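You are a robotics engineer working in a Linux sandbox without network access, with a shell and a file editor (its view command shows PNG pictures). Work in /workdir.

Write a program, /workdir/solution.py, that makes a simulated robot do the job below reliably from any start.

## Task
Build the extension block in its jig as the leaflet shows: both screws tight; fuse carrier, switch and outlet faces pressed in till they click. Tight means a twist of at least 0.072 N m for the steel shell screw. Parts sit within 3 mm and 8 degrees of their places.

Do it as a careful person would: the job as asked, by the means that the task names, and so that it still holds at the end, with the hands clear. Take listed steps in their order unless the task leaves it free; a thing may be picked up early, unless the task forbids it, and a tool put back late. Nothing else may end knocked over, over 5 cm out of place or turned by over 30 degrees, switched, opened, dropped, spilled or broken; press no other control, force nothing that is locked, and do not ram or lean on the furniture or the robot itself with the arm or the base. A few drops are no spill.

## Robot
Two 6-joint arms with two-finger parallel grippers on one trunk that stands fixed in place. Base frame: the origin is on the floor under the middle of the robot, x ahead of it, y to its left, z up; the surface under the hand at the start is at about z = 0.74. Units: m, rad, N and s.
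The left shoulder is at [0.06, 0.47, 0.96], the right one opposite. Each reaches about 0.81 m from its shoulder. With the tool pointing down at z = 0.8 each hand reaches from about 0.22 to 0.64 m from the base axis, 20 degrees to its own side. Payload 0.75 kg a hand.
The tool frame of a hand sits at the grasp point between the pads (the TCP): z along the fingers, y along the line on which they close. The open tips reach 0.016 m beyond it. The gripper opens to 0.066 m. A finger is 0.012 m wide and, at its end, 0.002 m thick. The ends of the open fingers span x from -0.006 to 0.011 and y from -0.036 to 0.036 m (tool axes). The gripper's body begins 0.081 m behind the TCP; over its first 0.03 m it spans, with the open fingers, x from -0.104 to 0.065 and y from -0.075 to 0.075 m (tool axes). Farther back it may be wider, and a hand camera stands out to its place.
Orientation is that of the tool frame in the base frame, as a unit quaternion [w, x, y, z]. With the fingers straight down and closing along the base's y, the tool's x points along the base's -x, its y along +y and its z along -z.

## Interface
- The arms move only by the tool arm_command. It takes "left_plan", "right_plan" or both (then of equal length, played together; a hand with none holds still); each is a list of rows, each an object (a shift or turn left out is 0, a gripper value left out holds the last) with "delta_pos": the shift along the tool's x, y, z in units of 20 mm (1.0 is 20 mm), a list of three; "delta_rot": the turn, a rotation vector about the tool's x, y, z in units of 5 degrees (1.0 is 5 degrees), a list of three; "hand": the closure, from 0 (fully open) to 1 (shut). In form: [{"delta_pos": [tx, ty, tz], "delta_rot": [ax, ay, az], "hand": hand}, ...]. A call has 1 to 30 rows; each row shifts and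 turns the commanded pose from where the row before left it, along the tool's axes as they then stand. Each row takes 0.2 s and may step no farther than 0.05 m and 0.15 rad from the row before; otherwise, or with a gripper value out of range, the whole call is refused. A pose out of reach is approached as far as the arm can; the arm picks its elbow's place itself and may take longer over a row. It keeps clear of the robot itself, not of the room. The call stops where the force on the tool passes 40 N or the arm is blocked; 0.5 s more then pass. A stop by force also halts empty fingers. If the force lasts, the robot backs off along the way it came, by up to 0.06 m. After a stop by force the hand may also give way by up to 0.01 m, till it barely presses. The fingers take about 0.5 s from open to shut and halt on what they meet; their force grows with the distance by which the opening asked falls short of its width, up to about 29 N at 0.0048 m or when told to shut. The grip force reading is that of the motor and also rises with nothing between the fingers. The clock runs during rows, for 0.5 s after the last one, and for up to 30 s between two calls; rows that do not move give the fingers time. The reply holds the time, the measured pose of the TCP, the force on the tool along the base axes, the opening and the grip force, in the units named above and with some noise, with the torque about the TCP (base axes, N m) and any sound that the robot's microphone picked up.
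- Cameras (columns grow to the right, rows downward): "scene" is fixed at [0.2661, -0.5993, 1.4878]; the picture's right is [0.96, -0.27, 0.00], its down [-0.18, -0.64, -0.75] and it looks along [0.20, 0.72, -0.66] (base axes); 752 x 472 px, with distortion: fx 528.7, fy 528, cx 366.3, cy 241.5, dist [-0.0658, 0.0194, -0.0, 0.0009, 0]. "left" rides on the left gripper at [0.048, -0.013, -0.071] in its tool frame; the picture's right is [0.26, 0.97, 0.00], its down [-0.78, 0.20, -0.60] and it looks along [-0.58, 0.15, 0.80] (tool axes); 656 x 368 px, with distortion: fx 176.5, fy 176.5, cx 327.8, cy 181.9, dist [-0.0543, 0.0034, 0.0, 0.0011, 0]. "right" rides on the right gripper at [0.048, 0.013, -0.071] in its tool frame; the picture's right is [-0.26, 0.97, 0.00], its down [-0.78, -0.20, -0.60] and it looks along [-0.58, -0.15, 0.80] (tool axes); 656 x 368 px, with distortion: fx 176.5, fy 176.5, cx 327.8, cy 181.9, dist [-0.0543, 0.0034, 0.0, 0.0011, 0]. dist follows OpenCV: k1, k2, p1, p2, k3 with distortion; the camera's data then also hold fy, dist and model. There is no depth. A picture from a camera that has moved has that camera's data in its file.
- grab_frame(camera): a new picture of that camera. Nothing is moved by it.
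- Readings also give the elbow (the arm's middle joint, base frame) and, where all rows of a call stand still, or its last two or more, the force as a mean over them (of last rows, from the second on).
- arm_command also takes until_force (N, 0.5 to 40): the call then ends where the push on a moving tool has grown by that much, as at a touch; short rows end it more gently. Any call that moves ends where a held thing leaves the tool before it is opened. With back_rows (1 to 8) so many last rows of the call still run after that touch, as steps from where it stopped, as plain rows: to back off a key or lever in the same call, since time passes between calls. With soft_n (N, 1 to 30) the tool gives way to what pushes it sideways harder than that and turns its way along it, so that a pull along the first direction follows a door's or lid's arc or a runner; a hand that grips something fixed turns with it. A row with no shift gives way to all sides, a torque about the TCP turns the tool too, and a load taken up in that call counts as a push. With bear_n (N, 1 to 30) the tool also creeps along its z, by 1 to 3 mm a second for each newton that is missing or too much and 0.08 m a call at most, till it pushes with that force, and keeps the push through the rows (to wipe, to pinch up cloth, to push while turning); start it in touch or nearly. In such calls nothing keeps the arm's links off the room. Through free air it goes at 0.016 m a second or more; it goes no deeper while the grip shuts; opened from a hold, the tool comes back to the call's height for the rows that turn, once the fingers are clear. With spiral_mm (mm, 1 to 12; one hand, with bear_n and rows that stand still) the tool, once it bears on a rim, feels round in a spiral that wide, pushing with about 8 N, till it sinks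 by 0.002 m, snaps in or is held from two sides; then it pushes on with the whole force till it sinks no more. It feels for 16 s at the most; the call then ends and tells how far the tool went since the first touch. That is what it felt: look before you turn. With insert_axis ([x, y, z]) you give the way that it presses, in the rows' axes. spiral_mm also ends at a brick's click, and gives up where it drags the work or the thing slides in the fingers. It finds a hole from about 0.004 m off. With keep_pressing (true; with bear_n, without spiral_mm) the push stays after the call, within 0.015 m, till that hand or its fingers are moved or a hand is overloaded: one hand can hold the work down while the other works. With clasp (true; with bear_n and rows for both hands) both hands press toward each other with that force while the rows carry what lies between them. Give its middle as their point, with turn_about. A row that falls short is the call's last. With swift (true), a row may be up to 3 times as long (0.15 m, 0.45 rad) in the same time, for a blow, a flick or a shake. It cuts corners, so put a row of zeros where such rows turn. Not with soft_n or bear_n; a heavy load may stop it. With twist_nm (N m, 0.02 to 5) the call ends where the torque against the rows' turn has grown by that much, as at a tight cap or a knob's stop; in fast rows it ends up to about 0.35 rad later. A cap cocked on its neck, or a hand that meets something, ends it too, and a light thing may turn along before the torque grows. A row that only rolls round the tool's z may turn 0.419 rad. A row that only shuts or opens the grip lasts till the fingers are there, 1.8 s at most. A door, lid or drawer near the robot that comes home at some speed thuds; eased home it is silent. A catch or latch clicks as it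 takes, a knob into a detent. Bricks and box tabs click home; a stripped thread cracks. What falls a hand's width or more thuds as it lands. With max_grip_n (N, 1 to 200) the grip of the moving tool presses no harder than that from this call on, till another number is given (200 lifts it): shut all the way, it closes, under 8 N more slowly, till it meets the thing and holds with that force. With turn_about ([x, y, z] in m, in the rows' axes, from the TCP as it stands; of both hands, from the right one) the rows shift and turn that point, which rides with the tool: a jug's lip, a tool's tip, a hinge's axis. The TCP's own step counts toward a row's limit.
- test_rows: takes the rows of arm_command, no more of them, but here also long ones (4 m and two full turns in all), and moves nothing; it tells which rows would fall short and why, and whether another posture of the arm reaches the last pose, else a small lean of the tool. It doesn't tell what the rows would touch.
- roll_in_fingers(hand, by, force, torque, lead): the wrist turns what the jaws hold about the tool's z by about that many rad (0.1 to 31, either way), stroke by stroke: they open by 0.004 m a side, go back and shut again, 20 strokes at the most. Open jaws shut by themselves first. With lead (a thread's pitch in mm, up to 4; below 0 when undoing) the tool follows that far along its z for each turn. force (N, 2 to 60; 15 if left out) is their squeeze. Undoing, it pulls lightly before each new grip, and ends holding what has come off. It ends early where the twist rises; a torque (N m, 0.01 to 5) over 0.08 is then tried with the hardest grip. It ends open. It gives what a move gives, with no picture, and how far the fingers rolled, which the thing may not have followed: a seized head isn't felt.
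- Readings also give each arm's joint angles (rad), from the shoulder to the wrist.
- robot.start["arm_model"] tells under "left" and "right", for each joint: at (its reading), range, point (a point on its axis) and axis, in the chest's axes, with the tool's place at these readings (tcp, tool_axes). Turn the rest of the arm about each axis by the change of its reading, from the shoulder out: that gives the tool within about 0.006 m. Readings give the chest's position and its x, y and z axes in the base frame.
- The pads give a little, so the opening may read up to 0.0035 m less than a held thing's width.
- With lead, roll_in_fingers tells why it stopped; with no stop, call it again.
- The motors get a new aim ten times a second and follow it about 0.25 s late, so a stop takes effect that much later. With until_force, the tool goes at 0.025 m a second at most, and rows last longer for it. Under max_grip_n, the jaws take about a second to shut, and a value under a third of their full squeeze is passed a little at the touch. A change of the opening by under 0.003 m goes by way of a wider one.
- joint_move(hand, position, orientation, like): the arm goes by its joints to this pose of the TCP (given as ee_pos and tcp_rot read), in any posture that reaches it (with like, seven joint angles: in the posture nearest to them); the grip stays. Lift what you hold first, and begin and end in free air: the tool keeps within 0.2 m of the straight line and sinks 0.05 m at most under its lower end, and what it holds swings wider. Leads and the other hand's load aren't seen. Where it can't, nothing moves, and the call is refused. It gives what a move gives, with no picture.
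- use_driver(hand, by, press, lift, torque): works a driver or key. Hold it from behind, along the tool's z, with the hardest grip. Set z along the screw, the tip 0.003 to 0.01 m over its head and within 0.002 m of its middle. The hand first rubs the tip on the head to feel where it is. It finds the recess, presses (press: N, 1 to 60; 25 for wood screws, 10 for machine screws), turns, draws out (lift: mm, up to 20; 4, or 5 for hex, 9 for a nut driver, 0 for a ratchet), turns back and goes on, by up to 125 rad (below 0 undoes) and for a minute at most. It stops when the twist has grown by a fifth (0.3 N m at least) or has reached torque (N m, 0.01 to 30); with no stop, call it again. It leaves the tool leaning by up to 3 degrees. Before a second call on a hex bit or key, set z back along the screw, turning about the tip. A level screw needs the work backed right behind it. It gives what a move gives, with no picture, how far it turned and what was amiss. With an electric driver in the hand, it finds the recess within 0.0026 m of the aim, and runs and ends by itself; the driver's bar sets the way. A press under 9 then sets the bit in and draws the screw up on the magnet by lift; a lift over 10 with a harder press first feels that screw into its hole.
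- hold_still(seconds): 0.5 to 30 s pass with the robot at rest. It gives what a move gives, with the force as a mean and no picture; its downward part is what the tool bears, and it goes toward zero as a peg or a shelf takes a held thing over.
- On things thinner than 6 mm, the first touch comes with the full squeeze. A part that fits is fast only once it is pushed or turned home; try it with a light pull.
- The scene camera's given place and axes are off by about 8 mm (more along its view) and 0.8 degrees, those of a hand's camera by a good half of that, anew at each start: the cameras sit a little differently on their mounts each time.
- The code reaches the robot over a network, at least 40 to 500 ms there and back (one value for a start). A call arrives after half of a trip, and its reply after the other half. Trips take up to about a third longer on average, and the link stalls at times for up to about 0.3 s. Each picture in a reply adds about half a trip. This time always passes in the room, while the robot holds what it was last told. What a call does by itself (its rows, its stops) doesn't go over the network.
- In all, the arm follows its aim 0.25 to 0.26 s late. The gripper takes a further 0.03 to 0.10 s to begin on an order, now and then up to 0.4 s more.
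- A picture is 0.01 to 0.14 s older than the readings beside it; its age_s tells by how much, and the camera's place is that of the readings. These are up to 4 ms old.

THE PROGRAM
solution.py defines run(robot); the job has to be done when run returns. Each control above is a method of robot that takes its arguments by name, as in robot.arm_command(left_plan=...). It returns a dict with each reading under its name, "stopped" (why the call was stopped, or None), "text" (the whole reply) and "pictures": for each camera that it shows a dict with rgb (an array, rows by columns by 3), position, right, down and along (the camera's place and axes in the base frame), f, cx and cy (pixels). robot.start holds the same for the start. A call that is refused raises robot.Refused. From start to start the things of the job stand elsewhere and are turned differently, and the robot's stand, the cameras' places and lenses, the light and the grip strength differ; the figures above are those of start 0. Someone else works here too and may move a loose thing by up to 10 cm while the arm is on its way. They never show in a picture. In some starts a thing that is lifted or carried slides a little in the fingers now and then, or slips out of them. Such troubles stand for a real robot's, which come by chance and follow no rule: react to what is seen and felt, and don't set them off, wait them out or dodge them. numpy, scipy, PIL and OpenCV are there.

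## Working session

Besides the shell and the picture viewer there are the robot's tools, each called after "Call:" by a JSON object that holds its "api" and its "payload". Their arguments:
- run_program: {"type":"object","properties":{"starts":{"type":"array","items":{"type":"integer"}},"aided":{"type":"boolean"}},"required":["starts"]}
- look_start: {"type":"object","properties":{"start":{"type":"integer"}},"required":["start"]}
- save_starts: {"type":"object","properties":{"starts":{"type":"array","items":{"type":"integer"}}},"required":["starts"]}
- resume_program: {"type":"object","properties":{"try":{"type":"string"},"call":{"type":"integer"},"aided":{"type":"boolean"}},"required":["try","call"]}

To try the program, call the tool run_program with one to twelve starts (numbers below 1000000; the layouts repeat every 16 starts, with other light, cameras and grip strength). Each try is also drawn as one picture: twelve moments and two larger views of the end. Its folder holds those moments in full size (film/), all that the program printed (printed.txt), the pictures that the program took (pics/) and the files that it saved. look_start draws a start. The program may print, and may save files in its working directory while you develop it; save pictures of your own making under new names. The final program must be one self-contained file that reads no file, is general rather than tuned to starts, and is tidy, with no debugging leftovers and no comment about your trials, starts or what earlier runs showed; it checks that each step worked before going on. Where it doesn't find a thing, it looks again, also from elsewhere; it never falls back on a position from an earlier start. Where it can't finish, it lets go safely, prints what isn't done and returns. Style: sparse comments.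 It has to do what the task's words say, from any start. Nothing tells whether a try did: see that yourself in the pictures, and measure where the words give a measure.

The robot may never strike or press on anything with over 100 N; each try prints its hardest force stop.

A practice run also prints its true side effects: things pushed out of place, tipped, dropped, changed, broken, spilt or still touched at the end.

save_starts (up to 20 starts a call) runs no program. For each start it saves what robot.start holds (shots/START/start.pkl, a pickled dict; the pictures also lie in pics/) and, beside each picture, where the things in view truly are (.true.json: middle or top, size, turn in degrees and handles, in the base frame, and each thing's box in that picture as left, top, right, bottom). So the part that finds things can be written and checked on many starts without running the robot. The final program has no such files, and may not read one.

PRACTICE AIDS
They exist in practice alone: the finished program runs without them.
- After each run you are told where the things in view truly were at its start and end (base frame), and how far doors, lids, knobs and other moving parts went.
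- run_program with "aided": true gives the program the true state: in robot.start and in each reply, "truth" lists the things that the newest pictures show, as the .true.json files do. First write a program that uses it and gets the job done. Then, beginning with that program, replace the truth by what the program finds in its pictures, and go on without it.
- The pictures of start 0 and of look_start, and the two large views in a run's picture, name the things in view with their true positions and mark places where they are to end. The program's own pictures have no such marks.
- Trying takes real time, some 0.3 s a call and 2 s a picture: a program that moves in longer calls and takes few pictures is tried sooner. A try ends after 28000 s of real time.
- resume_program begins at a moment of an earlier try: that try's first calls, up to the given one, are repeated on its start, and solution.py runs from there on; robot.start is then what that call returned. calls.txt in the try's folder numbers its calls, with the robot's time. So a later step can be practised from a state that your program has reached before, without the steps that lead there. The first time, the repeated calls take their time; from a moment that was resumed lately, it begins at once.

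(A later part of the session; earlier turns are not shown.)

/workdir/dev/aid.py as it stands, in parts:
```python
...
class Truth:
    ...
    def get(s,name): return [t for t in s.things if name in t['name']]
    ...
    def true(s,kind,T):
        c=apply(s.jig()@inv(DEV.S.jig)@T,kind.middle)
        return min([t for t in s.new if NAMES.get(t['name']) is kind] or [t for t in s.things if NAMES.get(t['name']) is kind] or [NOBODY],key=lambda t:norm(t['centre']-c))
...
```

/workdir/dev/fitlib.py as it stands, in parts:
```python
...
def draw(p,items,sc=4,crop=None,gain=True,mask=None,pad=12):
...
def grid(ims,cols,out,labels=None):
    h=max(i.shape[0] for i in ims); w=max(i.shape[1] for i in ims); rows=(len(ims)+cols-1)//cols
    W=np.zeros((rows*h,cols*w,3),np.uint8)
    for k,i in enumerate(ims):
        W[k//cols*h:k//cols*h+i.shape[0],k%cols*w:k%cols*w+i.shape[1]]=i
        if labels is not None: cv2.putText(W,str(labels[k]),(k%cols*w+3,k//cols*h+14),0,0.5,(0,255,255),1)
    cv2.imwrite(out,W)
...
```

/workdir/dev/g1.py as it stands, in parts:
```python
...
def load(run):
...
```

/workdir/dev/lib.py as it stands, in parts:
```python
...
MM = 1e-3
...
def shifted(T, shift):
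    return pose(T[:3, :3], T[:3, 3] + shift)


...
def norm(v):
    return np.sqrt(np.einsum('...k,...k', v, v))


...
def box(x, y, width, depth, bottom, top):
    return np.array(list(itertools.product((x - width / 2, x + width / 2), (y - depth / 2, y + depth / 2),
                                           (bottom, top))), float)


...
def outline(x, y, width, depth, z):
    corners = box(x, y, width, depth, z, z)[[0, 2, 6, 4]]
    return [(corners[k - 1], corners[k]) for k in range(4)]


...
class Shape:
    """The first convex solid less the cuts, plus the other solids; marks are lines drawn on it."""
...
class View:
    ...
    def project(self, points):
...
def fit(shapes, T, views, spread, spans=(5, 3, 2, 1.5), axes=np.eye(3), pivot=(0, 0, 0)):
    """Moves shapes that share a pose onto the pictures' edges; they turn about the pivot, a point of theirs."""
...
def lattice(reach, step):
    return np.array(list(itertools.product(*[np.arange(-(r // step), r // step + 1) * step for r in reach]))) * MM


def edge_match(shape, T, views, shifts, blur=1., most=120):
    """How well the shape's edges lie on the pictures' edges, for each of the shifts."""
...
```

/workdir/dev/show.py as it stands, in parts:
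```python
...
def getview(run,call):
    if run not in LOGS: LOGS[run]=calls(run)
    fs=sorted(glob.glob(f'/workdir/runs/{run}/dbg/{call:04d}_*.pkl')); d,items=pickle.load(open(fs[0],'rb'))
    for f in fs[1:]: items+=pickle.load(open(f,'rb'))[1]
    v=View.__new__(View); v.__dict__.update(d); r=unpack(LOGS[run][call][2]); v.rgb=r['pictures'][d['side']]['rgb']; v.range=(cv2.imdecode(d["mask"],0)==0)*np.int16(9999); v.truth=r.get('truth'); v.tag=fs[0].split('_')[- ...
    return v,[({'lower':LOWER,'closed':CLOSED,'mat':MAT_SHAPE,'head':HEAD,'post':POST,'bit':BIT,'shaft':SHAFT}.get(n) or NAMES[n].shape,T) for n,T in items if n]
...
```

```bash
cd /workdir; cat src/00_geometry.py src/10_shapes.py src/15_parts.py
```

```text
"""Builds the extension block: finds the parts, pulls the jig within reach, assembles, pushes the jig back."""
import contextlib
import copy
import functools
import itertools
import re
from types import SimpleNamespace as Record

import cv2
import numpy as np
from scipy.spatial import ConvexHull
from scipy.spatial.transform import Rotation

MM = 1e-3
DEG = np.pi / 180
X, Y, Z = np.eye(3)
RANDOM = np.random.default_rng(0)


# ---------------------------------------------------------------- geometry

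def rot(vector):
    return cv2.Rodrigues(np.array(vector, float))[0]


def rotvec(R):
    return cv2.Rodrigues(np.ascontiguousarray(R[:3, :3]))[0].ravel()


def pose(R=None, p=(0, 0, 0)):
    T = np.eye(4)
    T[:3, 3] = p
    if R is not None:
        T[:3, :3] = R
    return T


def at(x=0, y=0, z=0, yaw=0):
    return pose(rot(Z * yaw), np.array([x, y, z]) * MM)


def inv(T):
    return pose(T[:3, :3].T, -T[:3, :3].T @ T[:3, 3])


def apply(T, points):
    return np.asarray(points) @ T[:3, :3].T + T[:3, 3]


def shifted(T, shift):
    return pose(T[:3, :3], T[:3, 3] + shift)


def nudged(T, step, pivot=None):
    """T shifted by step[:3] and turned by step[3:] about the pivot, all in the outer frame's axes."""
    R = rot(step[3:])
    pivot = T[:3, 3] if pivot is None else pivot
    return pose(R @ T[:3, :3], pivot + R @ (T[:3, 3] - pivot) + step[:3])


def gap(A, B):
    """The step that takes A to B."""
    return np.r_[B[:3, 3] - A[:3, 3], rotvec(B[:3, :3] @ A[:3, :3].T)]


def norm(v):
    return np.sqrt(np.einsum('...k,...k', v, v))


def unit(v):
    return v / (norm(v)[..., None] + 1e-12)


def wrap(angle):
    return (angle + np.pi) % (2 * np.pi) - np.pi


def yaw_of(T):
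    return np.arctan2(T[1, 0], T[0, 0])


def level(angle):
    return np.array([np.cos(angle), np.sin(angle), 0])


def downward(yaw, pitch=0, lean=0):
    """Tool axes with the camera's side toward yaw; a positive pitch lowers the camera's side."""
    return rot(Z * yaw) @ np.diag([1., -1, -1]) @ rot(X * lean) @ rot(-Y * pitch)


def random_attitude():
    way, yaw = RANDOM.uniform(0, 360, 2) * DEG
    return rot(level(way) * RANDOM.uniform(0, 38) * DEG) @ downward(yaw)


# ---------------------------------------------------------------- arm kinematics

SHOULDER = {'left': np.array([.06, .47, .96]), 'right': np.array([.06, -.47, .96])}
UPPER_ARM, FOREARM, HAND = np.array([.05955, 0, .3]), .3, .19975
LOWEST = np.array([-2.9, -1.7, .5, -2.9, .3, -2.95])
HIGHEST = np.array([2.9, 1.18, 2.9, 2.9, 2.12, 2.95])


def chain(side, q):
    """Tool pose, elbow, wrist and joint axes."""
    waist = rot(Z * q[0])
    elbow = SHOULDER[side] + waist @ rot(Y * q[1]) @ UPPER_ARM
    forearm = waist @ rot(Y * (q[1] + q[2])) @ rot(Z * q[3])
    wrist = elbow + FOREARM * forearm[:, 2]
    R = forearm @ rot(Y * q[4]) @ rot(Z * q[5])
    axes = np.array([Z, waist[:, 1], waist[:, 1], forearm[:, 2], forearm[:, 1], R[:, 2]])
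    return pose(R, wrist + HAND * R[:, 2]), elbow, wrist, axes


def forward(side, q):
    return chain(side, q)[0]


def jacobian(side, q, point):
    _, elbow, wrist, axes = chain(side, q)
    origins = np.array([SHOULDER[side], SHOULDER[side], elbow, wrist, wrist, wrist])
    return np.c_[np.cross(axes, point - origins), axes].T


def inverse(side, T):
    """Joint angles for a tool pose or an array of them; beyond reach the elbow comes out straight."""
    w = T[..., :3, 3] - HAND * T[..., :3, 2] - SHOULDER[side]
    length, crank = norm(UPPER_ARM), np.arctan2(UPPER_ARM[0], UPPER_ARM[2])
    bend = np.arccos(np.clip((norm(w) ** 2 - length ** 2 - FOREARM ** 2) / (2 * length * FOREARM), -1, 1))
    waist = np.arctan2(w[..., 1], w[..., 0])
    lift = (np.arctan2(norm(w[..., :2]), w[..., 2]) - crank
            - np.arctan2(FOREARM * np.sin(bend), length + FOREARM * np.cos(bend)))
    c, s, C, S = np.cos(waist), np.sin(waist), np.cos(lift + bend + crank), np.sin(lift + bend + crank)
    M = np.stack([c * C, s * C, -S, -s, c, 0 * c, c * S, s * S, C], -1).reshape(*w.shape, 3) @ T[..., :3, :3]
    return np.stack([waist, lift, bend + crank, np.arctan2(M[..., 1, 2], M[..., 0, 2]),
                     np.arccos(np.clip(M[..., 2, 2], -1, 1)), np.arctan2(M[..., 2, 1], -M[..., 2, 0])], -1)


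def allowed(q):
    return ((q > LOWEST) & (q < HIGHEST)).all(-1)


def comfortable(q):
    return allowed(q) and q[2] > .6 and q[4] > .5


def awkwardness(side, T):
    """The cost of working at each tool pose: near the ends of the joints' ranges or with the hand aslant."""
    q = inverse(side, T)
    bend, wrist, roll, slant = q[..., 2], q[..., 4], np.abs(q[..., 5]), 1 + T[..., 2, 2]
    excess = [3 * (.85 - bend), 12 * (.66 - bend), 4 * (bend - 2.1), 4 * (.65 - wrist), 2 * (roll - 2.5)]
    possible = allowed(q) & (bend > .54) & (wrist > .4) & (roll < 2.8) & (slant < .5)
    return np.where(possible, np.maximum(excess, 0).sum(0) + 4 * slant, np.inf)


def sway(side, T):
    """How much a part pinched at each tool pose would swing when the hand yields outward, as it does under a push."""
    return np.abs((unit((T[..., :3, 3] - SHOULDER[side]) * [1, 1, 0]) * T[..., :3, 0]).sum(-1))


# ---------------------------------------------------------------- shapes (mm)

def box(x, y, width, depth, bottom, top):
    return np.array(list(itertools.product((x - width / 2, x + width / 2), (y - depth / 2, y + depth / 2),
                                           (bottom, top))), float)


def slab(width, depth, radius, bottom, top):
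    arc = np.linspace(0, np.pi / 2, 4)
    return np.array([[i * (width / 2 - radius + radius * np.cos(a)), j * (depth / 2 - radius + radius * np.sin(a)), z]
                     for i in (-1, 1) for j in (-1, 1) for a in arc for z in (bottom, top)])


def lathe(*profile, x=0, sides=12):
    angles = np.arange(sides) * 2 * np.pi / sides
    return np.array([[x + r * np.cos(a), r * np.sin(a), z] for a in angles for r, z in profile])


def walls(x, width, depth, thick, bottom, top):
    return ([box(x + s * (width + thick) / 2, 0, thick, depth + 2 * thick, bottom, top) for s in (-1, 1)]
            + [box(x, s * (depth + thick) / 2, width, thick, bottom, top) for s in (-1, 1)])


def outline(x, y, width, depth, z):
    corners = box(x, y, width, depth, z, z)[[0, 2, 6, 4]]
    return [(corners[k - 1], corners[k]) for k in range(4)]


def fill(x, y, z, step):
    """Points over the surface of a box given by its three ranges."""
    axes = [np.linspace(a, b, 1 + int(np.ceil((b - a) / step))) for a, b in (x, y, z)]
    points = np.array(list(itertools.product(*axes)))
    return points[((points == points.min(0)) | (points == points.max(0))).any(1)]


class Shape:
    """The first convex solid less the cuts, plus the other solids; marks are lines drawn on it."""

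    def __init__(self, solids, cuts=(), marks=(), step=1.5, channel='colour', polar=False):
        self.solids, self.cuts, self.channel, self.polar = solids, len(cuts), channel, polar
        self.corners = np.vstack(solids) * MM
        planes, self.first, lines = [], [], []
        for k, points in enumerate([solids[0], *cuts, *solids[1:]]):
            hull = ConvexHull(points * MM)
            eq = hull.equations
            self.first.append(len(planes))
            planes += list(eq[np.unique(np.round(eq, 6) + 0., axis=0, return_index=True)[1]])
            for i, neighbours in enumerate(hull.neighbors):
                for corner, j in enumerate(neighbours):
                    if j > i and eq[i, :3] @ eq[j, :3] < .9999:
                        lines.append((*hull.points[np.delete(hull.simplices[i], corner)], k))
        lines += [(a * MM, b * MM, -1) for a, b in marks]
        self.planes = np.array(planes)
        self.owner = np.repeat(np.arange(len(self.first)), np.diff(self.first + [len(planes)]))
        samples = []
        for a, b, k in lines:
            n = int(np.clip(norm(b - a) / (step * MM), 1, 100))
            samples += [np.r_[a + (b - a) * (i + .5) / n, (b - a) / n, k] for i in range(n)]
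        samples = np.array(samples)
        self.points, self.spans, self.is_mark = samples[:, :3], samples[:, 3:6], samples[:, 6] < 0

    def holds(self, points):
        within = np.maximum.reduceat(points @ self.planes[:, :3].T + self.planes[:, 3], self.first, axis=1) < 0
        return within[:, 0] & ~within[:, 1:self.cuts + 1].any(1) | within[:, self.cuts + 1:].any(1)

    def cast(self, origin, rays):
        """Distance (9 where nothing is hit), surface normal and solid along each ray."""
        slope = (rays @ self.planes[:, :3].T).astype(np.float32)
        slope[slope == 0] = 1e-12
        t = -(self.planes[:, :3] @ origin + self.planes[:, 3]).astype(np.float32) / slope
        enter = np.maximum.reduceat(np.where(slope < 0, t, -9), self.first, axis=1)
        leave = np.minimum.reduceat(np.where(slope > 0, t, 9), self.first, axis=1)
        n, row = self.cuts + 1, np.arange(len(rays))
        through = np.zeros(len(rays), int)
        for _ in range(min(self.cuts, 3)):
            exits = np.where((enter[:, 1:n] < enter[:, :1] + 2e-6) & (leave[:, 1:n] > enter[:, :1]), leave[:, 1:n], -9)
            cut = exits.argmax(1)
            inside = exits[row, cut] > 0
            enter[inside, 0], through[inside] = exits[row, cut][inside], cut[inside] + 1
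        enter[(enter > leave - 2e-6) | (enter < 0)] = 9
        enter[:, 1:n] = 9
        solid = enter.argmin(1)
        depth = enter[row, solid]
        solid = np.where(solid == 0, through, solid)
        face = np.where(self.owner == solid[:, None], np.abs(t - depth[:, None]), 99).argmin(1)
        normal = self.planes[face, :3] * np.where((solid > 0) & (solid < n), -1, 1)[:, None]
        return depth, normal, np.where(depth < 9, solid, -1)

    def edges(self, T, view):
        """The edge samples that the view shows; each one's side vector points to the farther surface."""
        i = np.flatnonzero(view.sees(apply(T, self.points)))
        origin = apply(inv(T), view.T[:3, 3])
        distance = norm(self.points[i] - origin)
        ray = unit(self.points[i] - origin)
        side = np.cross(ray, unit(self.spans[i]))
        across, side = norm(side), unit(side)
        a, b = (self.cast(origin, ray + s * side * 4e-5 / distance[:, None]) for s in (1, -1))
        swap = a[0] < b[0]
        jump = np.abs(a[0] - b[0]) > 8e-4
        keep = ((np.abs(np.minimum(a[0], b[0]) - distance) < 6e-4) & (across > .15)
                & (jump | ((a[1] * b[1]).sum(1) < .8) | self.is_mark[i]))
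        outer = np.maximum(a[0], b[0]) > 8
        far_up = (np.where(swap, b[1][:, 2], a[1][:, 2]) > .9) & ~outer
        near_up = np.where(swap, a[1][:, 2], b[1][:, 2]) > .9
        shade = np.where(near_up & (~far_up | jump), -1, np.where(far_up & ~near_up & ~jump, 1, 0))
        return Record(points=self.points[i][keep], spans=self.spans[i][keep], outer=outer[keep], shade=shade[keep],
                      side=(side * np.where(swap, -1, 1)[:, None])[keep], mark=self.is_mark[i][keep])


# The jig's frame: origin under the middle of the lower shell, x toward the cord, y away from the robot.
FLOOR, RIM, LID = 2.6, 16, 30
SCREW_X, FACE_X, FUSE_X, SWITCH_X, SLEEVE_X, STRIP_X, STRIP_Y = (-100, 79), (-71, -37, -3), 28, 56, 97, -37, 9.5
MAT, BOARD = (0, -45, 526, 240), (0, -45, 536, 250)
FREE_MIDDLE = 0, -107
LABEL = box(-205.5, -155, 95, 14, 0, 0)
BOARD_THICKNESS = 12
BENCH_FRONT, BENCH_END = -280, -303
STOPS = [box(s * 115.5, 0, 10, 28, 0, 6) for s in (-1, 1)] + [box(0, s * 33.5, 100, 10, 0, 6) for s in (-1, 1)]
FIXTURES = ([box(187, -33, 30, 26, 0, 6), box(172, -100, 56, 22, 0, 12), box(237, -107, 30, 30, 0, 58)]
            + [box(-205 + x, y, 10, 16, 0, 6) for x in (-40, 40) for y in (0, 40)])
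LOWER_SOLIDS = ([slab(220, 56, 6, 0, RIM)]
                + [wall for x in SCREW_X for wall in walls(x, 4.8, 4.8, 2.6, FLOOR, 26.6)]
                + walls(FUSE_X, 12.5, 28.5, 2.7, FLOOR, 9.7) + walls(SWITCH_X, 20.5, 26.5, 2.7, FLOOR, 9.7)
                + walls(SLEEVE_X, 14.5, 18.6, 2.6, FLOOR, 7.1)
                + [box(STRIP_X + x, a * STRIP_Y + b * 2.5, 4.7, 2.4, FLOOR, 9.2) for x in (-44, -16, 16, 44)
                   for a in (-1, 1) for b in (-1, 1)]
                + [box(STRIP_X + b * 49.7, a * STRIP_Y, 2.4, 6, FLOOR, 9.2) for a in (-1, 1) for b in (-1, 1)]
                + [box(a * 94, b * 23.3, 8, 2.4, FLOOR, 20) for a in (-1, 1) for b in (-1, 1)])
LOWER_CUTS = [slab(214, 50, 3, FLOOR, RIM), box(108.5, 0, 3, 13, 12, RIM)]
UPPER_CUTS = ([slab(214, 50, 3, 0, 11.4), box(FUSE_X, 0, 13.4, 29.4, 11, 14), box(SWITCH_X, 0, 21.4, 27.6, 11, 14)]
              + [box(x, 0, 26, 34, 11, 14) for x in FACE_X] + [lathe((2.5, 11), (2.5, 14), x=x) for x in SCREW_X])
LOWER = Shape(LOWER_SOLIDS, LOWER_CUTS, step=2.5, polar=True)
CLOSED = Shape([slab(220, 56, 6, 0, RIM + 13.8)], [cut + RIM * Z for cut in UPPER_CUTS], step=2)
LEAN = rot(-X * 30 * DEG)
LEAFLET = Shape([box(0, 1.5, 420, 3, 0, 297) @ LEAN.T], step=8)
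MAT_SHAPE = Shape([box(*MAT, -.01, 0)], step=5, channel='green', polar=True)

# A finger in the tool's axes, from its pad's plane outward; the lines are its outline as the hand's camera sees it.
FINGER = [np.array([[-1.3, 0, 16], [8, 0, 16], [8.3, 2.4, 16], [-1.3, 2.4, 16], [-29, 7.7, -60], [24, 7.7, -60],
                    [19, 25, -35], [-19, 25, -35], [24, 26, -60], [-29, 26, -60]]),
          np.array([[x, y, z] for y in (7, 26) for x, z in ((18, -38), (27, -46), (28, -56), (22, -85),
                                                            (-24, -85), (-24, -45))])]
PAD_X = 3.4
FINGER_LINES = [((-3.7, .7, 9.4), (-24, 6.4, -46.7), 14, 1), ((1.5, 0, 16), (5.2, 0, 16), 3, -1),
                ((9.4, 4.9, 10.5), (17, 21.7, -27.7), 12, -1)]


def inside_board(points):
    """How far each point (jig frame) lies within the board's outline."""
    return (np.array(BOARD[2:]) / 2 * MM - np.abs(points[..., :2] - np.array(BOARD[:2]) * MM)).min(-1)


def on_finger(points, sign, width):
    return np.asarray(points, float) * [1, sign, 1] + [0, sign * width / MM / 2, 0]


def along_x(points, z):
    return points[:, [2, 1, 0]] + [0, 0, z]


def ring(y, radius, z):
    points = lathe((radius, z), sides=10) + [0, y, 0]
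    return list(zip(points, np.roll(points, 1, 0)))


class Kind:
    """A sort of part. Its frame has the origin under its middle and the jig's axes when it is in place.

    holds: (point, closing axis, width); the first is the one to assemble with.
    bites: how far the fingertips may reach past that point.
    depth: how far the part sinks into its seat; catch: how much of that is left when it meets its snap or thread.
    aside: a place next to its seat where it stands on the rim.
    sure: the worth of a fit to the pictures that leaves no doubt.
    patches: boxes on the part that are redder than the rest by contrast; they tell its top from its bottom.
    """

    def __init__(self, name, colours, shape, seats, holds, bites, depth, sure, aside, catch=0, twins=2, holes=(),
                 patches=(), contrast=1):
        self.name, self.colours, self.shape, self.seats = name, colours, shape, seats
        self.sure, self.patches, self.contrast = sure, patches, contrast
        self.depth, self.catch, self.aside = depth * MM, catch * MM, np.r_[aside, 0, 0] * MM
        self.low, self.high = shape.corners.min(0), shape.corners.max(0)
        self.middle, self.size = (self.low + self.high) / 2, norm(self.high - self.low)
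        self.long = self.size > .09
        self.skin = fill(*zip(self.low, self.high), .012)
        inner = RANDOM.uniform(self.low, self.high, (600, 3))
        self.inner = inner[shape.holds(inner)][:70] - self.middle
        margin = .003 + .02 * self.size
        self.outer = fill(*zip(self.low - margin, self.high + margin), margin + .1 * self.size) - self.middle
        self.outer = np.vstack([self.outer] + [np.array(hole) * MM - self.middle for hole in holes])
        self.twins = [at(yaw=2 * np.pi * k / twins) for k in range(twins)]
        self.grips = []
        for (point, axis, width), angle, flip, bite, twin in itertools.product(
                holds, np.arange(-180, 180, 7.5) * DEG, (0, np.pi), bites, self.twins[:max(1, twins // 2)]):
            R = rot(axis * angle) @ rot(np.cross(Y, axis) * np.pi / 2) @ downward(flip)
            self.grips.append(Record(T=twin @ pose(R, (point + R @ [-PAD_X, 0, bite - 16]) * MM),
                                     width=width * MM, span=width * MM, cost=.12 * (bites[0] - bite),
                                     seating=axis is holds[0][1] and R[2, 2] < -.6))


STRIP = Kind('contact strip', ['brass'],
             Shape([box(0, 0, 96, 2.1, 0, 12.6)] + [box(x, 0, 8, 4, 11.6, 18.6) for x in (-34, 0, 34)]),
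             [at(STRIP_X, y, FLOOR) for y in (STRIP_Y, -STRIP_Y)], [((0, 0, 14), Y, 4)], (6, 3, 0),
             depth=6.6, sure=1, aside=(2.5, 0))
SWITCH = Kind('switch', ['black', 'slate', 'red'],
              Shape([box(0, 0, 19.6, 25.6, .2, 27.6), box(0, 0, 14.8, 20.3, 27.6, 31.5)]),
              [at(SWITCH_X, 0, FLOOR)], [((0, 0, 19), Y, 26), ((0, 0, 19), X, 20), ((0, 0, 16), Z, 31)], (8, 5, 2, -1),
              depth=7, sure=1.18, aside=(2.6, 3), catch=4.4, patches=[box(0, 0, 16, 22, 28, 33)], contrast=.35)
FUSE = Kind('fuse carrier', ['blue'], Shape([box(0, 0, 11.7, 27.6, .2, 29.8)], marks=outline(0, 0, 2.4, 16.5, 29.8)),
            [at(FUSE_X, 0, FLOOR)], [((0, 0, 20), Y, 28), ((0, 0, 20), X, 12), ((0, 0, 15), Z, 30)], (9, 5, 2, -1),
            depth=7, sure=1.15, aside=(2.6, 3), catch=4.4,
            patches=[box(0, 0, 14, 19, 12, 14.4), box(0, 0, 3, 17, 29, 31)], contrast=.25)
SLEEVE = Kind('cord sleeve', ['grey', 'slate'],
              Shape([box(0, 0, 13.8, 17.5, .2, 19.6), along_x(lathe((6.7, 7), (4.1, 24.1)), 11.7)]),
              [at(SLEEVE_X, 0, FLOOR)], [((0, 0, 13), Y, 18), ((8.5, 0, 11.7), X, 31)], (6, 3, 0, -2),
              depth=4.4, sure=.97, aside=(-3, 0), twins=1)
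UPPER = Kind('upper shell', ['white'], Shape([slab(220, 56, 6, 0, 13.8)], UPPER_CUTS, step=2),
             [at(0, 0, RIM)], [((x, 0, 8), Y, 56) for x in (3, -22, 28)], (5, 2, 0),
             depth=5, sure=1.02, aside=(2.2, 2.4), twins=1,
             holes=[(x + a, b, 12) for x in FACE_X + (SWITCH_X,) for a in (-5, 0, 5) for b in (-8, -3, 3, 8)])
SCREW = Kind('screw', ['steel'], Shape([lathe((4.5, 16.2), (4.5, 19.4)), lathe((2.1, 0), (2.1, 16.2))], step=1),
             [at(x, 0, LID - 16) for x in SCREW_X], [((0, 0, 18), Y, 9)], (4, 2),
             depth=16, sure=.9, aside=(5, 0), catch=5, twins=12)
FACE = Kind('outlet face', ['pink'], Shape([slab(31, 38.8, 3, 6.8, 11.8), box(0, 0, 25, 33, 0, 6.8)],
                                           marks=ring(9.5, 2.4, 11.8) + ring(-9.5, 2.4, 11.8)),
            [at(x, 0, LID - 7) for x in FACE_X], [((0, 0, 9.5), Y, 39), ((0, 0, 9.5), X, 31)], (3, 1),
            depth=7, sure=1.1, aside=(2, 3), catch=4)
DRIVER = Kind('screwdriver', ['black', 'red'],
              Shape([lathe((10, 119), (14, 134), (15.7, 152), (16.2, 180), (15, 196), (10, 203), sides=16),
                     lathe((7, 99), (10.3, 104), (10, 119)), lathe((.8, 0), (2.4, 2.5), (3, 8), (3, 99), sides=8)], step=3),
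              [at(237, -107, 4)], [], [], depth=0, sure=1, aside=(0, 0))
KINDS = STRIP, SWITCH, FUSE, SLEEVE, UPPER, SCREW, FACE


class Part:
    """T is its pose; grip is the pose of the tool that holds it, in the part's frame; misses are where grips failed."""

    def __init__(self, kind, T):
        self.kind, self.seat, self.grip, self.misses = kind, None, None, []
        self.detours = self.replans = 0
        self.place(T)

    def place(self, T):
        self.T = T
        if self.kind is SCREW and abs(T[2, 2]) < .9:
            self.T = T @ at(yaw=np.arctan2(T[2, 1], T[2, 0]))

    @property
    def centre(self):
        return apply(self.T, self.kind.middle)

    def block(self):
        return around(self.T, self.kind.shape.corners / MM, 'part')

    def solids(self):
        return [apply(self.T, solid * MM) for solid in self.kind.shape.solids]
```

```bash
cd /workdir; cat src/20_vision.py src/30_room.py
```

```text
# ---------------------------------------------------------------- pictures

class View:
    board = None  #D
    """One picture with the camera's pose T; range is how far (level, mm) each pixel sees, 0 on the fingers."""

    def __init__(self, picture, T):
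        self.rgb, self.T = picture['rgb'], T
        self.K = np.array([[picture['f'], 0, picture['cx']], [0, picture['fy'], picture['cy']], [0, 0, 1]])
        self.dist = np.array(picture['dist'], float)
        self.range = np.full(self.rgb.shape[:2], 9999, np.int16)
        self.cache, self.board = {}, None

    def project(self, points):
        c = (np.asarray(points) - self.T[:3, 3]) @ self.T[:3, :3]
        depth = np.maximum(c[..., 2], .3 * norm(c))
        x, y = c[..., 0] / depth, c[..., 1] / depth
        r = x * x + y * y
        k1, k2, p1, p2, k3 = self.dist
        g = 1 + r * (k1 + r * (k2 + r * k3))
        return np.stack([self.K[0, 0] * (x * g + 2 * p1 * x * y + p2 * (r + 2 * x * x)) + self.K[0, 2],
                         self.K[1, 1] * (y * g + p1 * (r + 2 * y * y) + 2 * p2 * x * y) + self.K[1, 2]], -1)

    def rays(self, pixels):
        flat = cv2.undistortPointsIter(np.array(pixels, float).reshape(-1, 1, 2), self.K, self.dist, None, None,
                                       (3, 20, 1e-7)).reshape(-1, 2)
        return unit(np.c_[flat, np.ones(len(flat))] @ self.T[:3, :3].T)

    def sees(self, points, uv=None):
        offset = np.asarray(points) - self.T[:3, 3]
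        uv = self.project(points) if uv is None else uv
        (u, v), (rows, columns) = np.moveaxis(uv, -1, 0), self.range.shape
        inside = (u > 3) & (u < columns - 4) & (v > 3) & (v < rows - 4) & (offset @ self.T[:3, 2] > .33 * norm(offset))
        reach = self.range[((v + .5) * inside).astype(int), ((u + .5) * inside).astype(int)]
        if self.board is not None:
            local, eye = apply(self.board, points), apply(self.board, self.T[:3, 3])
            inside &= (local[..., 2] > -.002) | (inside_board(local + (eye - local) * -local[..., 2:] / eye[2]) < 0)
        return inside & (np.hypot(offset[..., 0], offset[..., 1]) < reach * MM)

    def channel(self, name):
        if name not in self.cache:
            self.cache[name] = CHANNELS[name](self).astype(np.float32)
        return self.cache[name]

    def gradient(self, name, blur):
        if (name, blur) not in self.cache:
            image = cv2.GaussianBlur(self.channel(name), (0, 0), blur)
            self.cache[name, blur] = [np.atleast_3d(g) * blur for g in np.gradient(image, axis=(1, 0))]
        return self.cache[name, blur]


def greenness(view):
    rgb = cv2.GaussianBlur(view.rgb.astype(np.float32), (0, 0), .8)
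    return np.clip((rgb[..., 1] - rgb[..., 0]) / (rgb[..., 1] + rgb[..., 0] + 20), -.1, .12) * 2


CHANNELS = {
    'colour': lambda view: np.sqrt(view.rgb / np.float32(255) + .02),
    'log': lambda view: np.log(view.rgb.mean(2) + 60),
    'green': greenness,
}


def sample(image, uv, how=cv2.INTER_CUBIC):
    uv = uv.astype(np.float32)
    return cv2.remap(image, uv[..., 0], uv[..., 1], how, borderMode=cv2.BORDER_REPLICATE)


def edge_peaks(image, uv, normal, span, polarity):
    """Offsets and strengths of the edges met along each normal; a known polarity damps the others."""
    steps = np.arange(-span - 1, span + 1.01, .5)
    line = uv[:, None] + steps[None, :, None] * normal[:, None]
    along = normal[:, None, ::-1] * [1, -1]
    profile = np.atleast_3d(sum(sample(image, line + k * along) for k in (-1, 0, 1)) / 3)
    change = profile[:, 2:] - profile[:, :-2]
    g = np.sqrt((change ** 2).mean(2)) * np.where(change.mean(2) * polarity[:, None] < 0, .15, 1)
    before, middle, after = g[:, :-2], g[:, 1:-1], g[:, 2:]
    peak = (middle >= before) & (middle > after)
    return steps[2:-2] + peak * .25 * (after - before) / np.maximum(2 * middle - after - before, 1e-6), middle * peak


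def edge_terms(view, shape, T, edges, span, pivot):
    """For each edge sample: how the pose moves it in the picture, the peaks near it, and its weight."""
    points = apply(T, edges.points)
    uv = view.project(points)
    slope = np.stack([view.project(points + 1e-5 * axis) - uv for axis in (X, Y, Z)], 1) * 1e5
    along = np.einsum('nk,nkj->nj', edges.spans @ T[:3, :3].T, slope)
    normal = unit(along[:, ::-1] * [1, -1])
    push = np.einsum('nkj,nj->nk', slope, normal)
    sign = np.where((push * (edges.side @ T[:3, :3].T)).sum(1) < 0, -1, 1)[:, None]
    offsets, strengths = edge_peaks(view.channel(shape.channel), uv, normal * sign, span, edges.shade * shape.polar)
    return np.c_[push, np.cross(points - pivot, push)] * sign, offsets, strengths, np.minimum(norm(along) / 3, 1)


def pull_to_edges(terms, span, prior, moved):
    """The step that best takes the samples to their peaks, its certainty, and each sample's support."""
    J, offsets, strengths, length = (np.concatenate(part) for part in zip(*terms))
    appeal = strengths ** 2.5 / (strengths ** 2 + .03 ** 2)
    step = np.zeros(len(prior))
    for scale in np.geomspace(span * .7, max(.4, span * .25), 6):
        pull = appeal * np.exp(-.5 * ((offsets - (J @ step)[:, None]) / scale) ** 2)
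        total = pull.sum(1)
        support = length * total / (total + .08)
        weighted = J * (support / (3 * scale ** 2))[:, None]
        info = weighted.T @ J
        step = np.linalg.solve(info + prior, weighted.T @ ((pull * offsets).sum(1) / (total + 1e-9)) - prior @ moved)
    return step, Record(info=info, score=support.sum() / length.sum(), count=length.sum())


def certainty(spread, axes=np.eye(3)):
    """spread: a pose's doubt in mm and degrees along the axes."""
    frame = np.kron(np.eye(2), axes)
    return frame @ np.diag(1 / (np.array(spread) * np.repeat([MM, DEG], 3)) ** 2) @ frame.T


def fit(shapes, T, views, spread, spans=(5, 3, 2, 1.5), axes=np.eye(3), pivot=(0, 0, 0)):
    """Moves shapes that share a pose onto the pictures' edges; they turn about the pivot, a point of theirs."""
    start, result = T @ pose(p=pivot), Record(T=T, score=0, info=np.zeros((6, 6)), count=0)
    for k, span in enumerate(spans):
        if k % 3 == 0:
            seen = [(view, shape, edges) for view in views for shape in shapes for edges in [shape.edges(T, view)]
                    if len(edges.points) > 5]
        if seen:
            centre = T @ pose(p=pivot)
            terms = [edge_terms(view, shape, T, edges, span, centre[:3, 3]) for view, shape, edges in seen]
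            step, result = pull_to_edges(terms, span, certainty(spread, axes), gap(start, centre))
            result.T = T = nudged(T, step, centre[:3, 3])
    return result


def lattice(reach, step):
    return np.array(list(itertools.product(*[np.arange(-(r // step), r // step + 1) * step for r in reach]))) * MM


def edge_match(shape, T, views, shifts, blur=1., most=120):
    """How well the shape's edges lie on the pictures' edges, for each of the shifts."""
    total, weight = np.zeros(len(shifts)), 1e-9
    for view in views:
        edges = shape.edges(T, view)
        if len(edges.points) < 6:
            continue
        few = slice(None, None, 1 + len(edges.points) // most)
        points = apply(T, edges.points[few])
        uv = view.project(points)
        along = view.project(points + edges.spans[few] @ T[:3, :3].T) - uv
        length = norm(along) * few.step
        normal = unit(along[:, ::-1] * [1, -1])
        aside = view.project(points + .1 * MM * unit(edges.side[few]) @ T[:3, :3].T) - uv
        nx, ny = (normal * np.sign((aside * normal).sum(1))[:, None]).T[..., None].astype(np.float32)
        moved = view.project((points + shifts[:, None]).astype(np.float32))
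        gx, gy = (np.atleast_3d(sample(g, moved, cv2.INTER_LINEAR)) for g in view.gradient(shape.channel, blur))
        across, aslant = gx * nx + gy * ny, gx * ny - gy * nx
        strength = np.maximum(np.sqrt((across ** 2).mean(2)) - np.sqrt((aslant ** 2).mean(2)), 0)
        if shape.polar:
            strength *= across.mean(2) * edges.shade[few] >= 0
        total += strength / (strength + .015) @ length
        weight += length.sum()
    return total / weight


class Hidden:
    """A shape without the edges that lie behind the screens, each a shape and its pose."""

    def __init__(self, shape, screens):
        self.shape, self.screens, self.channel, self.polar = shape, screens, shape.channel, shape.polar

    def edges(self, T, view):
        edges = self.shape.edges(T, view)
        for screen, U in self.screens:
            origin = apply(inv(U), view.T[:3, 3])
            rays = apply(inv(U) @ T, edges.points) - origin
            if len(rays):
                keep = screen.cast(origin, unit(rays))[0] > norm(rays) - .0015
                edges = Record(**{name: values[keep] for name, values in vars(edges).items()})
        return edges


class Dark(Shape):
    """A shape that is darker than what lies behind it; only its outline counts."""

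    def __init__(self, solid):
        super().__init__([solid], step=1, channel='log', polar=True)

    def edges(self, T, view):
        edges = super().edges(T, view)
        edges.shade[:] = 1
        return Record(**{name: values[edges.outer] for name, values in vars(edges).items()})


class FingerOutline:
    channel, polar = 'log', True

    def __init__(self, width):
        rows = [np.c_[np.linspace(a, b, n), np.tile(np.r_[unit(b - a) * 4, np.cross(Y, unit(b - a)) * turn], (n, 1))]
                for sign in (-1, 1) for *ends, n, turn in FINGER_LINES for a, b in [on_finger(ends, sign, width)]]
        self.rows = np.vstack(rows) * MM

    def edges(self, T, view):
        rows = self.rows[view.sees(apply(T, self.rows[:, :3]))]
        return Record(points=rows[:, :3], spans=rows[:, 3:6], side=rows[:, 6:], shade=np.ones(len(rows)))


def find_mount(views, width):
    """Where the camera truly sits on the hand, from the fingers' outline; the views hold its given place."""
    fingers, shifts = FingerOutline(width), lattice((13, 13, 13), 1.5)
    match = edge_match(fingers, np.eye(4), views, shifts, 2.) - (norm(shifts) / .08) ** 2
    found = fit([fingers], pose(p=shifts[match.argmax()]), views, (3, 3, 3, .3, .3, .3), (6, 4, 3, 2, 2))
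    return inv(found.T) @ views[0].T, found.score


def hand_mask(view, mount, width):
    fingers = Shape([on_finger(solid, sign, width) for sign in (-1, 1) for solid in FINGER], step=100)
    rows, columns = view.range.shape
    pixels = np.mgrid[1.5:rows:4, 1.5:columns:4][::-1].reshape(2, -1).T
    hit = fingers.cast(mount[:3, 3], view.rays(pixels) @ view.T[:3, :3] @ mount[:3, :3].T)[0] < 9
    soft = cv2.resize(hit.reshape(rows // 4, columns // 4).astype(np.float32), (columns, rows))
    return (cv2.GaussianBlur(soft, (0, 0), 2.5) < .1) * np.int16(9999)


# ---------------------------------------------------------------- what the arms must keep clear of

def finger_points():
    points = []
    for back in (0, 3, 7, 12, 18, 26, 36, 48, 62, 78):
        slope = min(back, 72)
        points += list(fill((-1.3 - .36 * slope, 8.3 + .26 * slope), (.1 * slope, min(2.4 + .44 * slope, 26)),
                            (16 - back, 16 - back), 5 + back / 4))
    return np.array(points)


FINGER_POINTS = finger_points()
HAND_POINTS = np.vstack([fill((-26, 26), (-62, 62), (-100, -84), 18), fill((30, 60), (-22, 22), (-100, -76), 16),
                         fill((-104, -62), (-19, 19), (-125, -96), 14), fill((-60, 28), (-26, 26), (-150, -105), 24)])


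@functools.lru_cache(200)
def hand_points(width):
    return np.vstack([on_finger(FINGER_POINTS, sign, width) for sign in (-1, 1)] + [HAND_POINTS]) * MM


def block(frame, x, y, z, radius=0, name=''):
    """A box given by its ranges in the frame (mm), grown by the radius."""
    low, high = np.array([x, y, z], float).T
    return Record(T=frame @ pose(p=(low + high) / 2 * MM), half=(high - low) / 2 * MM, radius=radius * MM, name=name)


def around(frame, points, name=''):
    return block(frame, *zip(points.min(0), points.max(0)), name=name)


def driver(frame, x, y):
    return [block(frame, (x, x), (y, y), (122, 196), 17, 'driver'), block(frame, (x, x), (y, y), (58, 120), 4, 'driver'),
            around(frame, box(x, y, 30, 30, 0, 58), 'driver')]


STAND = block(np.eye(4), (-300, 175), (-700, 700), (0, 860), name='stand')
TALL = ('bench', 'leaflet', 'driver', 'stand')


class Obstacles:
    def __init__(self, blocks):
        self.blocks, self.nearby = blocks, {}
        self.R = np.hstack([b.T[:3, :3] for b in blocks]).astype(np.float32)
        self.origin = np.hstack([b.T[:3, 3] @ b.T[:3, :3] for b in blocks]).astype(np.float32)
        self.half = np.hstack([b.half for b in blocks]).astype(np.float32)
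        self.radius = np.array([b.radius for b in blocks], np.float32)

    def near(self, point, reach):
        key = tuple((point / .04).round())
        if key not in self.nearby:
            close = self.distances(np.array([key]) * .04)[0] < reach
            self.nearby[key] = Obstacles([b for b, keep in zip(self.blocks, close) if keep or b.name in TALL])
        return self.nearby[key]

    def distances(self, points):
        """From each point to each block; below zero inside."""
        d = (np.abs(points.astype(np.float32) @ self.R - self.origin) - self.half).reshape(len(points), -1, 3)
        outside = np.maximum(d, 0)
        inside = np.minimum(np.maximum(np.maximum(d[..., 0], d[..., 1]), d[..., 2]), 0)
        return np.sqrt(np.einsum('nbk,nbk->nb', outside, outside)) + inside - self.radius

    def arm_clearance(self, side, q, points):
        T, elbow, wrist, _ = chain(side, q)
        links = np.vstack([np.linspace(elbow, wrist, 13), np.linspace(wrist, wrist + .06 * T[:3, 2], 4)])
        return min(self.distances(apply(T, points)).min(), self.distances(links).min() - .033)

    def hide(self, eye, points):
        """Whether a block stands between the eye and each point."""
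        steps = np.linspace(.12, .9, 14)[:, None, None]
        between = (points + (eye - points) * steps).reshape(-1, 3)
        return (self.distances(between).min(1) < 0).reshape(len(steps), -1).any(0)
```

```bash
cd /workdir/dev; cat > z4.py <<'E'
from show import *
run=sys.argv[1]; ims=[]; lab=[]
for f in sorted(glob.glob(f'/workdir/runs/{run}/dbg/*_bit.pkl'))[int(sys.argv[2]) if len(sys.argv)>2 else 0:][:6]:
    c=int(f.split('/')[-1][:4]); v,items=getview(run,c)
    p=v.project(items[0][1][:3,3]-.01*Z).astype(int)
    ims.append(draw(v,items,size=490,crop=[p[0]-60,p[1]-60,p[0]+60,p[1]+60])); lab.append(c)
grid(ims,3,labels=lab)
E
python3 z4.py 029_start23; grep -h -A12 -i '"name": ".*stand' ../shots/7/pics/*scene*.true.json | head -30; python3 -c "
import json,glob
for f in glob.glob('/workdir/shots/7/pics/*scene*.true.json'):
    d=json.load(open(f)); d=d if isinstance(d,list) else d.get('things',d)
    for t in d: print({k:v for k,v in t.items() if k in('name','centre','size','yaw')})
"
```

```text
{'name': 'grey cord sleeve', 'centre': [0.616, -0.078, 0.762], 'size': [0.031, 0.018, 0.02], 'yaw': -133.0}
{'name': 'upper block shell', 'centre': [0.396, -0.011, 0.759], 'size': [0.22, 0.056, 0.014], 'yaw': -124.0}
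{'name': 'brass contact strip', 'centre': [0.59, 0.2, 0.761], 'size': [0.096, 0.004, 0.019], 'yaw': -90.0}
{'name': 'brass contact strip', 'centre': [0.55, 0.2, 0.761], 'size': [0.096, 0.004, 0.019], 'yaw': -90.0}
{'name': 'blue fuse carrier', 'centre': [0.484, -0.251, 0.767], 'size': [0.012, 0.028, 0.03], 'yaw': -168.0}
{'name': 'black mains switch', 'centre': [0.413, -0.149, 0.768], 'size': [0.02, 0.026, 0.032], 'yaw': -116.0}
{'name': 'steel shell screw', 'centre': [0.354, -0.221, 0.75], 'size': [0.009, 0.009, 0.02], 'yaw': 153.0}
{'name': 'steel shell screw', 'centre': [0.474, -0.167, 0.762], 'size': [0.009, 0.009, 0.02], 'yaw': -99.0}
{'name': 'pink outlet face', 'centre': [0.469, 0.232, 0.758], 'size': [0.031, 0.039, 0.012], 'yaw': 57.0}
{'name': 'pink outlet face', 'centre': [0.636, 0.272, 0.752], 'size': [0.031, 0.039, 0.012], 'yaw': -74.0}
{'name': 'pink outlet face', 'centre': [0.618, 0.089, 0.758], 'size': [0.031, 0.039, 0.012], 'yaw': -119.0}
{'name': 'cross screwdriver', 'centre': [0.444, -0.242, 0.858], 'size': [0.204, 0.034, 0.031], 'yaw': 92.0}
{'name': 'cross screwdriver', 'centre': [0.574, -0.339, 0.858], 'size': [0.204, 0.034, 0.031], 'yaw': 92.0}
{'name': 'white socket module', 'centre': [0.45, -0.37, 0.765], 'size': [0.024, 0.039, 0.026], 'yaw': -90.0}
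{'name': 'panda eye', 'centre': [0.478, 0.355, 0.761], 'size': [0.016, 0.016, 0.014], 'yaw': -90.0}
{'name': 'cream switch module', 'centre': [0.45, -0.425, 0.768], 'size': [0.024, 0.039, 0.032], 'yaw': -90.0}Traceback (most recent call last):
  File "/workdir/dev/z4.py", line 6, in <module>
    ims.append(draw(v,items,size=490,crop=[p[0]-60,p[1]-60,p[0]+60,p[1]+60])); lab.append(c)
               ~~~~^^^^^^^^^^^^^^^^^^^^^^^^^^^^^^^^^^^^^^^^^^^^^^^^^^^^^^^^^
  File "/workdir/dev/dbg.py", line 18, in draw
    im=(255*np.clip(im/np.percentile(im,99.7),0,1)**0.8).astype(np.uint8)
                       ~~~~~~~~~~~~~^^^^^^^^^
    return _quantile_unchecked(
        a, q, axis, out, overwrite_input, method, keepdims, weights)
    return _ureduce(a,
                    func=_quantile_ureduce_func,
    ...<5 lines>...
                    overwrite_input=overwrite_input,
                    method=method)
    r = func(a, **kwargs)
    result = _quantile(arr,
                       quantiles=q,
    ...<2 lines>...
                       out=out,
                       weights=wgt)
    previous = arr[previous_indexes]
               ~~~^^^^^^^^^^^^^^^^^^
IndexError: index 0 is out of bounds for axis 0 with size 0
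```

View /workdir/v/a.png

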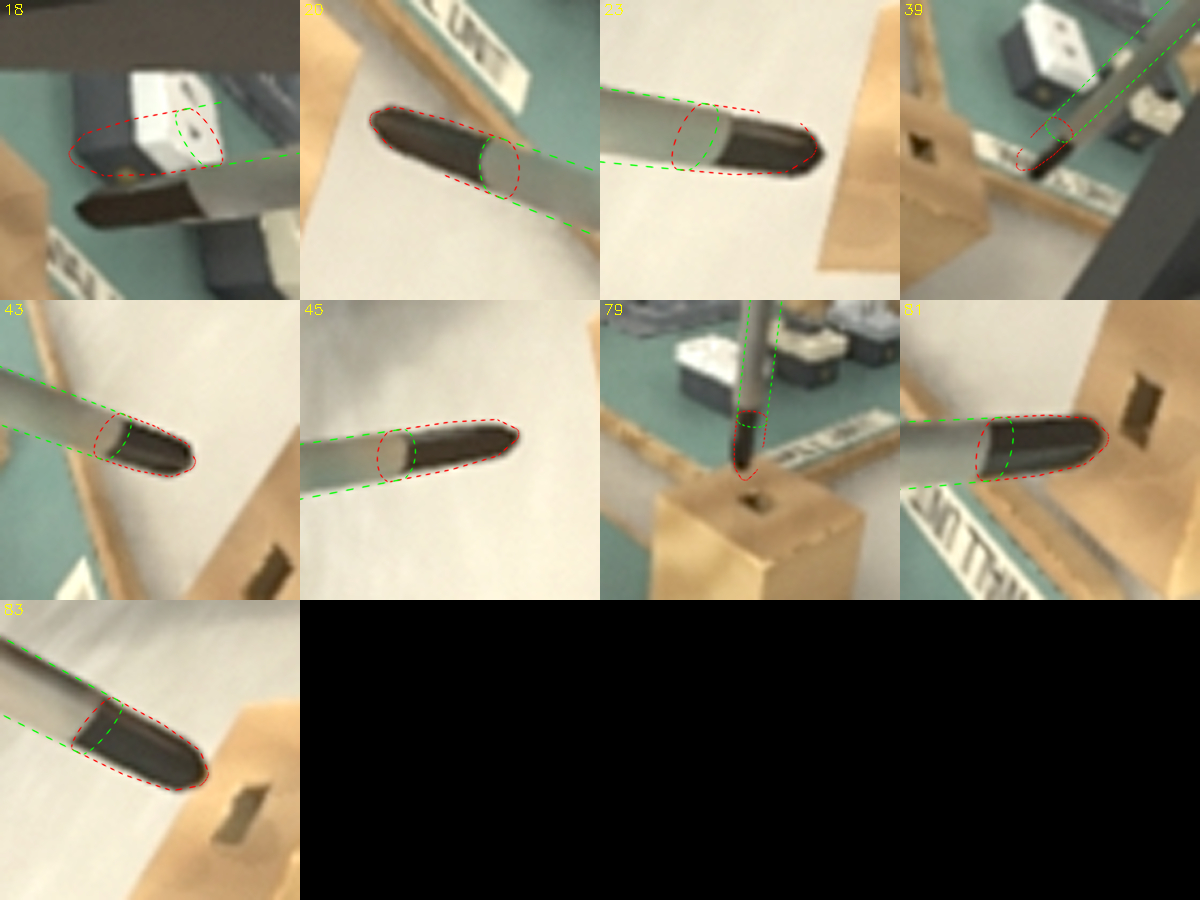

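```bash
cd /workdir/dev; sed -i 's/    ims.append(draw(v,items,size=490/    p=np.clip(p,60,[596,308]); ims.append(draw(v,items,size=490/' z4.py; python3 z4.py 029_start23
```

```text
(no output)
```

View /workdir/v/a.png

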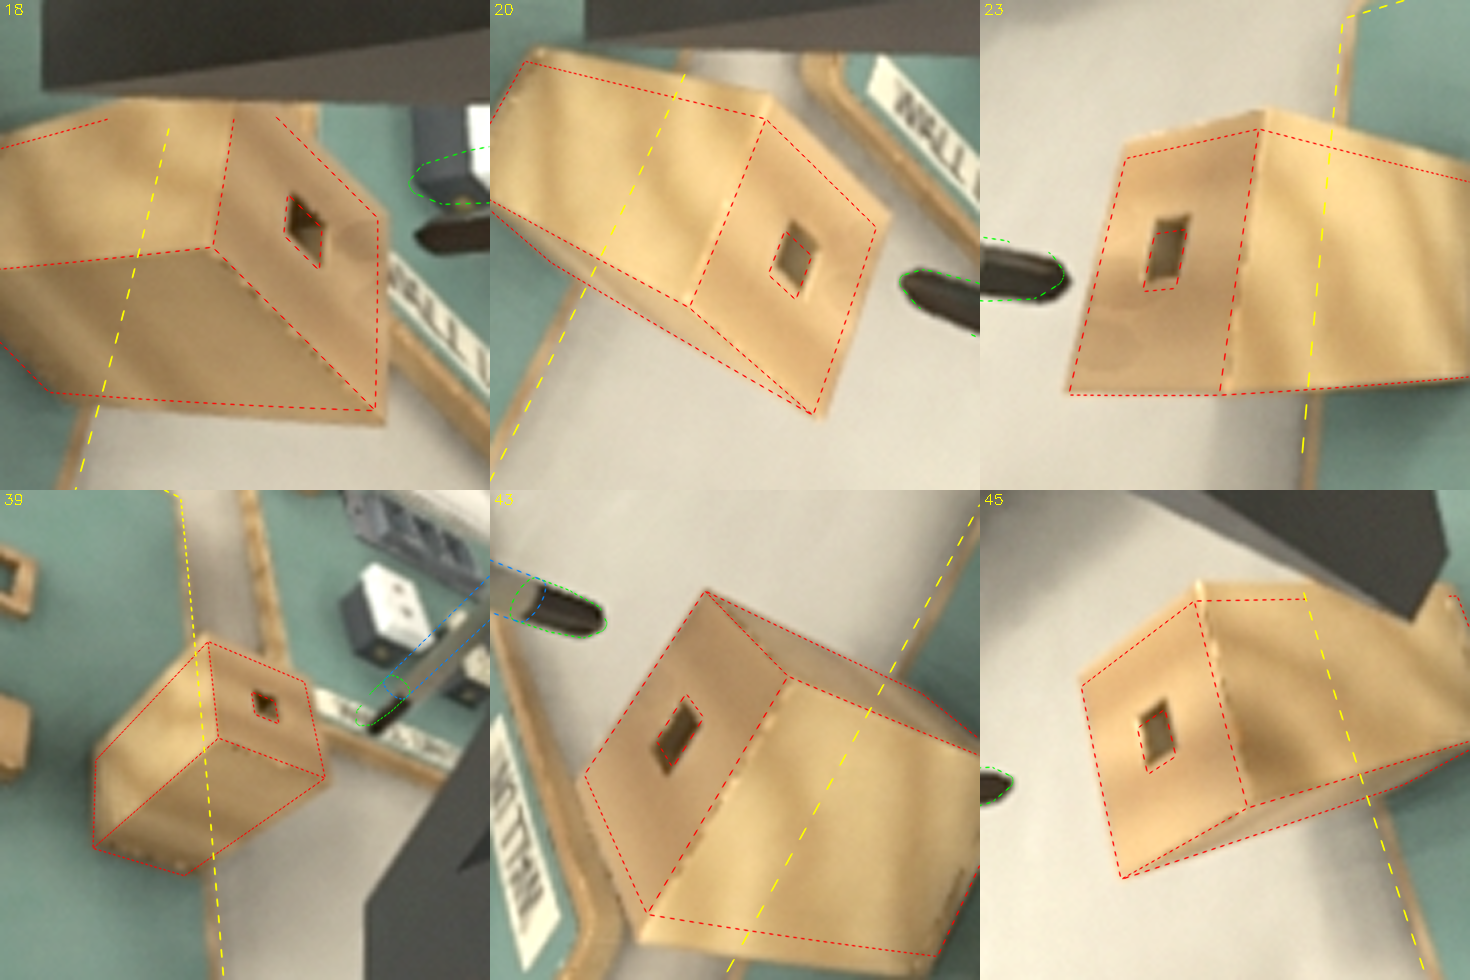

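```bash
cd /workdir/dev; cat > z5.py <<'E'
from show import *
run='029_start23'; V=[]
sh={18:(.3,-4.1),20:(.4,-4.5),23:(2.5,-5),39:(.5,-5),43:(-.8,-5.5),45:(2.3,-4.6),79:(.2,-4.8),81:(2,-5.2),83:(3.4,-5)}
for c in sh:
    v,items=getview(run,c); v.T=shifted(v.T,np.r_[sh[c],0]*MM); V.append((v,items[0][1]))
for h in (58,60,62,64):
  for w in (31,32,33,34):
    P=Shape([box(0,0,w,w,-h,0)],marks=outline(0,0,7.5,7.5,0)); out=[]
    for v,T in V:
        T=shifted(T,(h-58)*MM*Z); shifts=lattice((8,8,0),1)
        U=shifted(T,shifts[np.argmax(edge_match(P,T,[v],shifts,.9)-(norm(shifts)/.032)**2)])
        f=fit([P],U,[v],(1,1,.1,.01,.01,.01),(2,1.5)); out.append(np.r_[f.score,(f.T-T)[:2,3]*1e3])
    out=np.array(out); print(h,w,out.mean(0).round(2),out.std(0).round(2))
E
python3 z5.py
```

```text
58 31 [ 0.35  0.96 -5.19] [0.04 0.86 0.49]
58 32 [ 0.41  1.01 -5.14] [0.05 0.45 0.54]
58 33 [ 0.45  1.21 -5.35] [0.05 0.65 0.58]
58 34 [ 0.36  1.47 -5.79] [0.07 0.71 0.95]
60 31 [ 0.35  0.18 -2.46] [0.06 1.39 1.04]
60 32 [ 0.4   0.33 -2.49] [0.06 1.33 1.04]
60 33 [ 0.33  0.38 -2.59] [0.07 1.06 0.99]
60 34 [ 0.27  0.16 -2.47] [0.04 1.1  1.44]
62 31 [ 0.38 -0.54  0.28] [0.07 2.51 1.51]
62 32 [ 0.33 -0.51  0.13] [0.07 2.17 1.32]
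62 33 [ 0.27 -0.73 -0.05] [0.05 1.95 1.38]
62 34 [ 0.26  0.51 -1.9 ] [0.05 1.58 3.6 ]
64 31 [ 0.32 -1.37  2.78] [0.05 3.35 1.65]
64 32 [ 0.28 -0.8   1.46] [0.06 2.65 2.64]
64 33 [ 0.26 -0.32 -1.26] [0.04 1.98 4.5 ]
64 34 [ 0.27  1.22 -1.92] [0.05 1.23 5.55]
```

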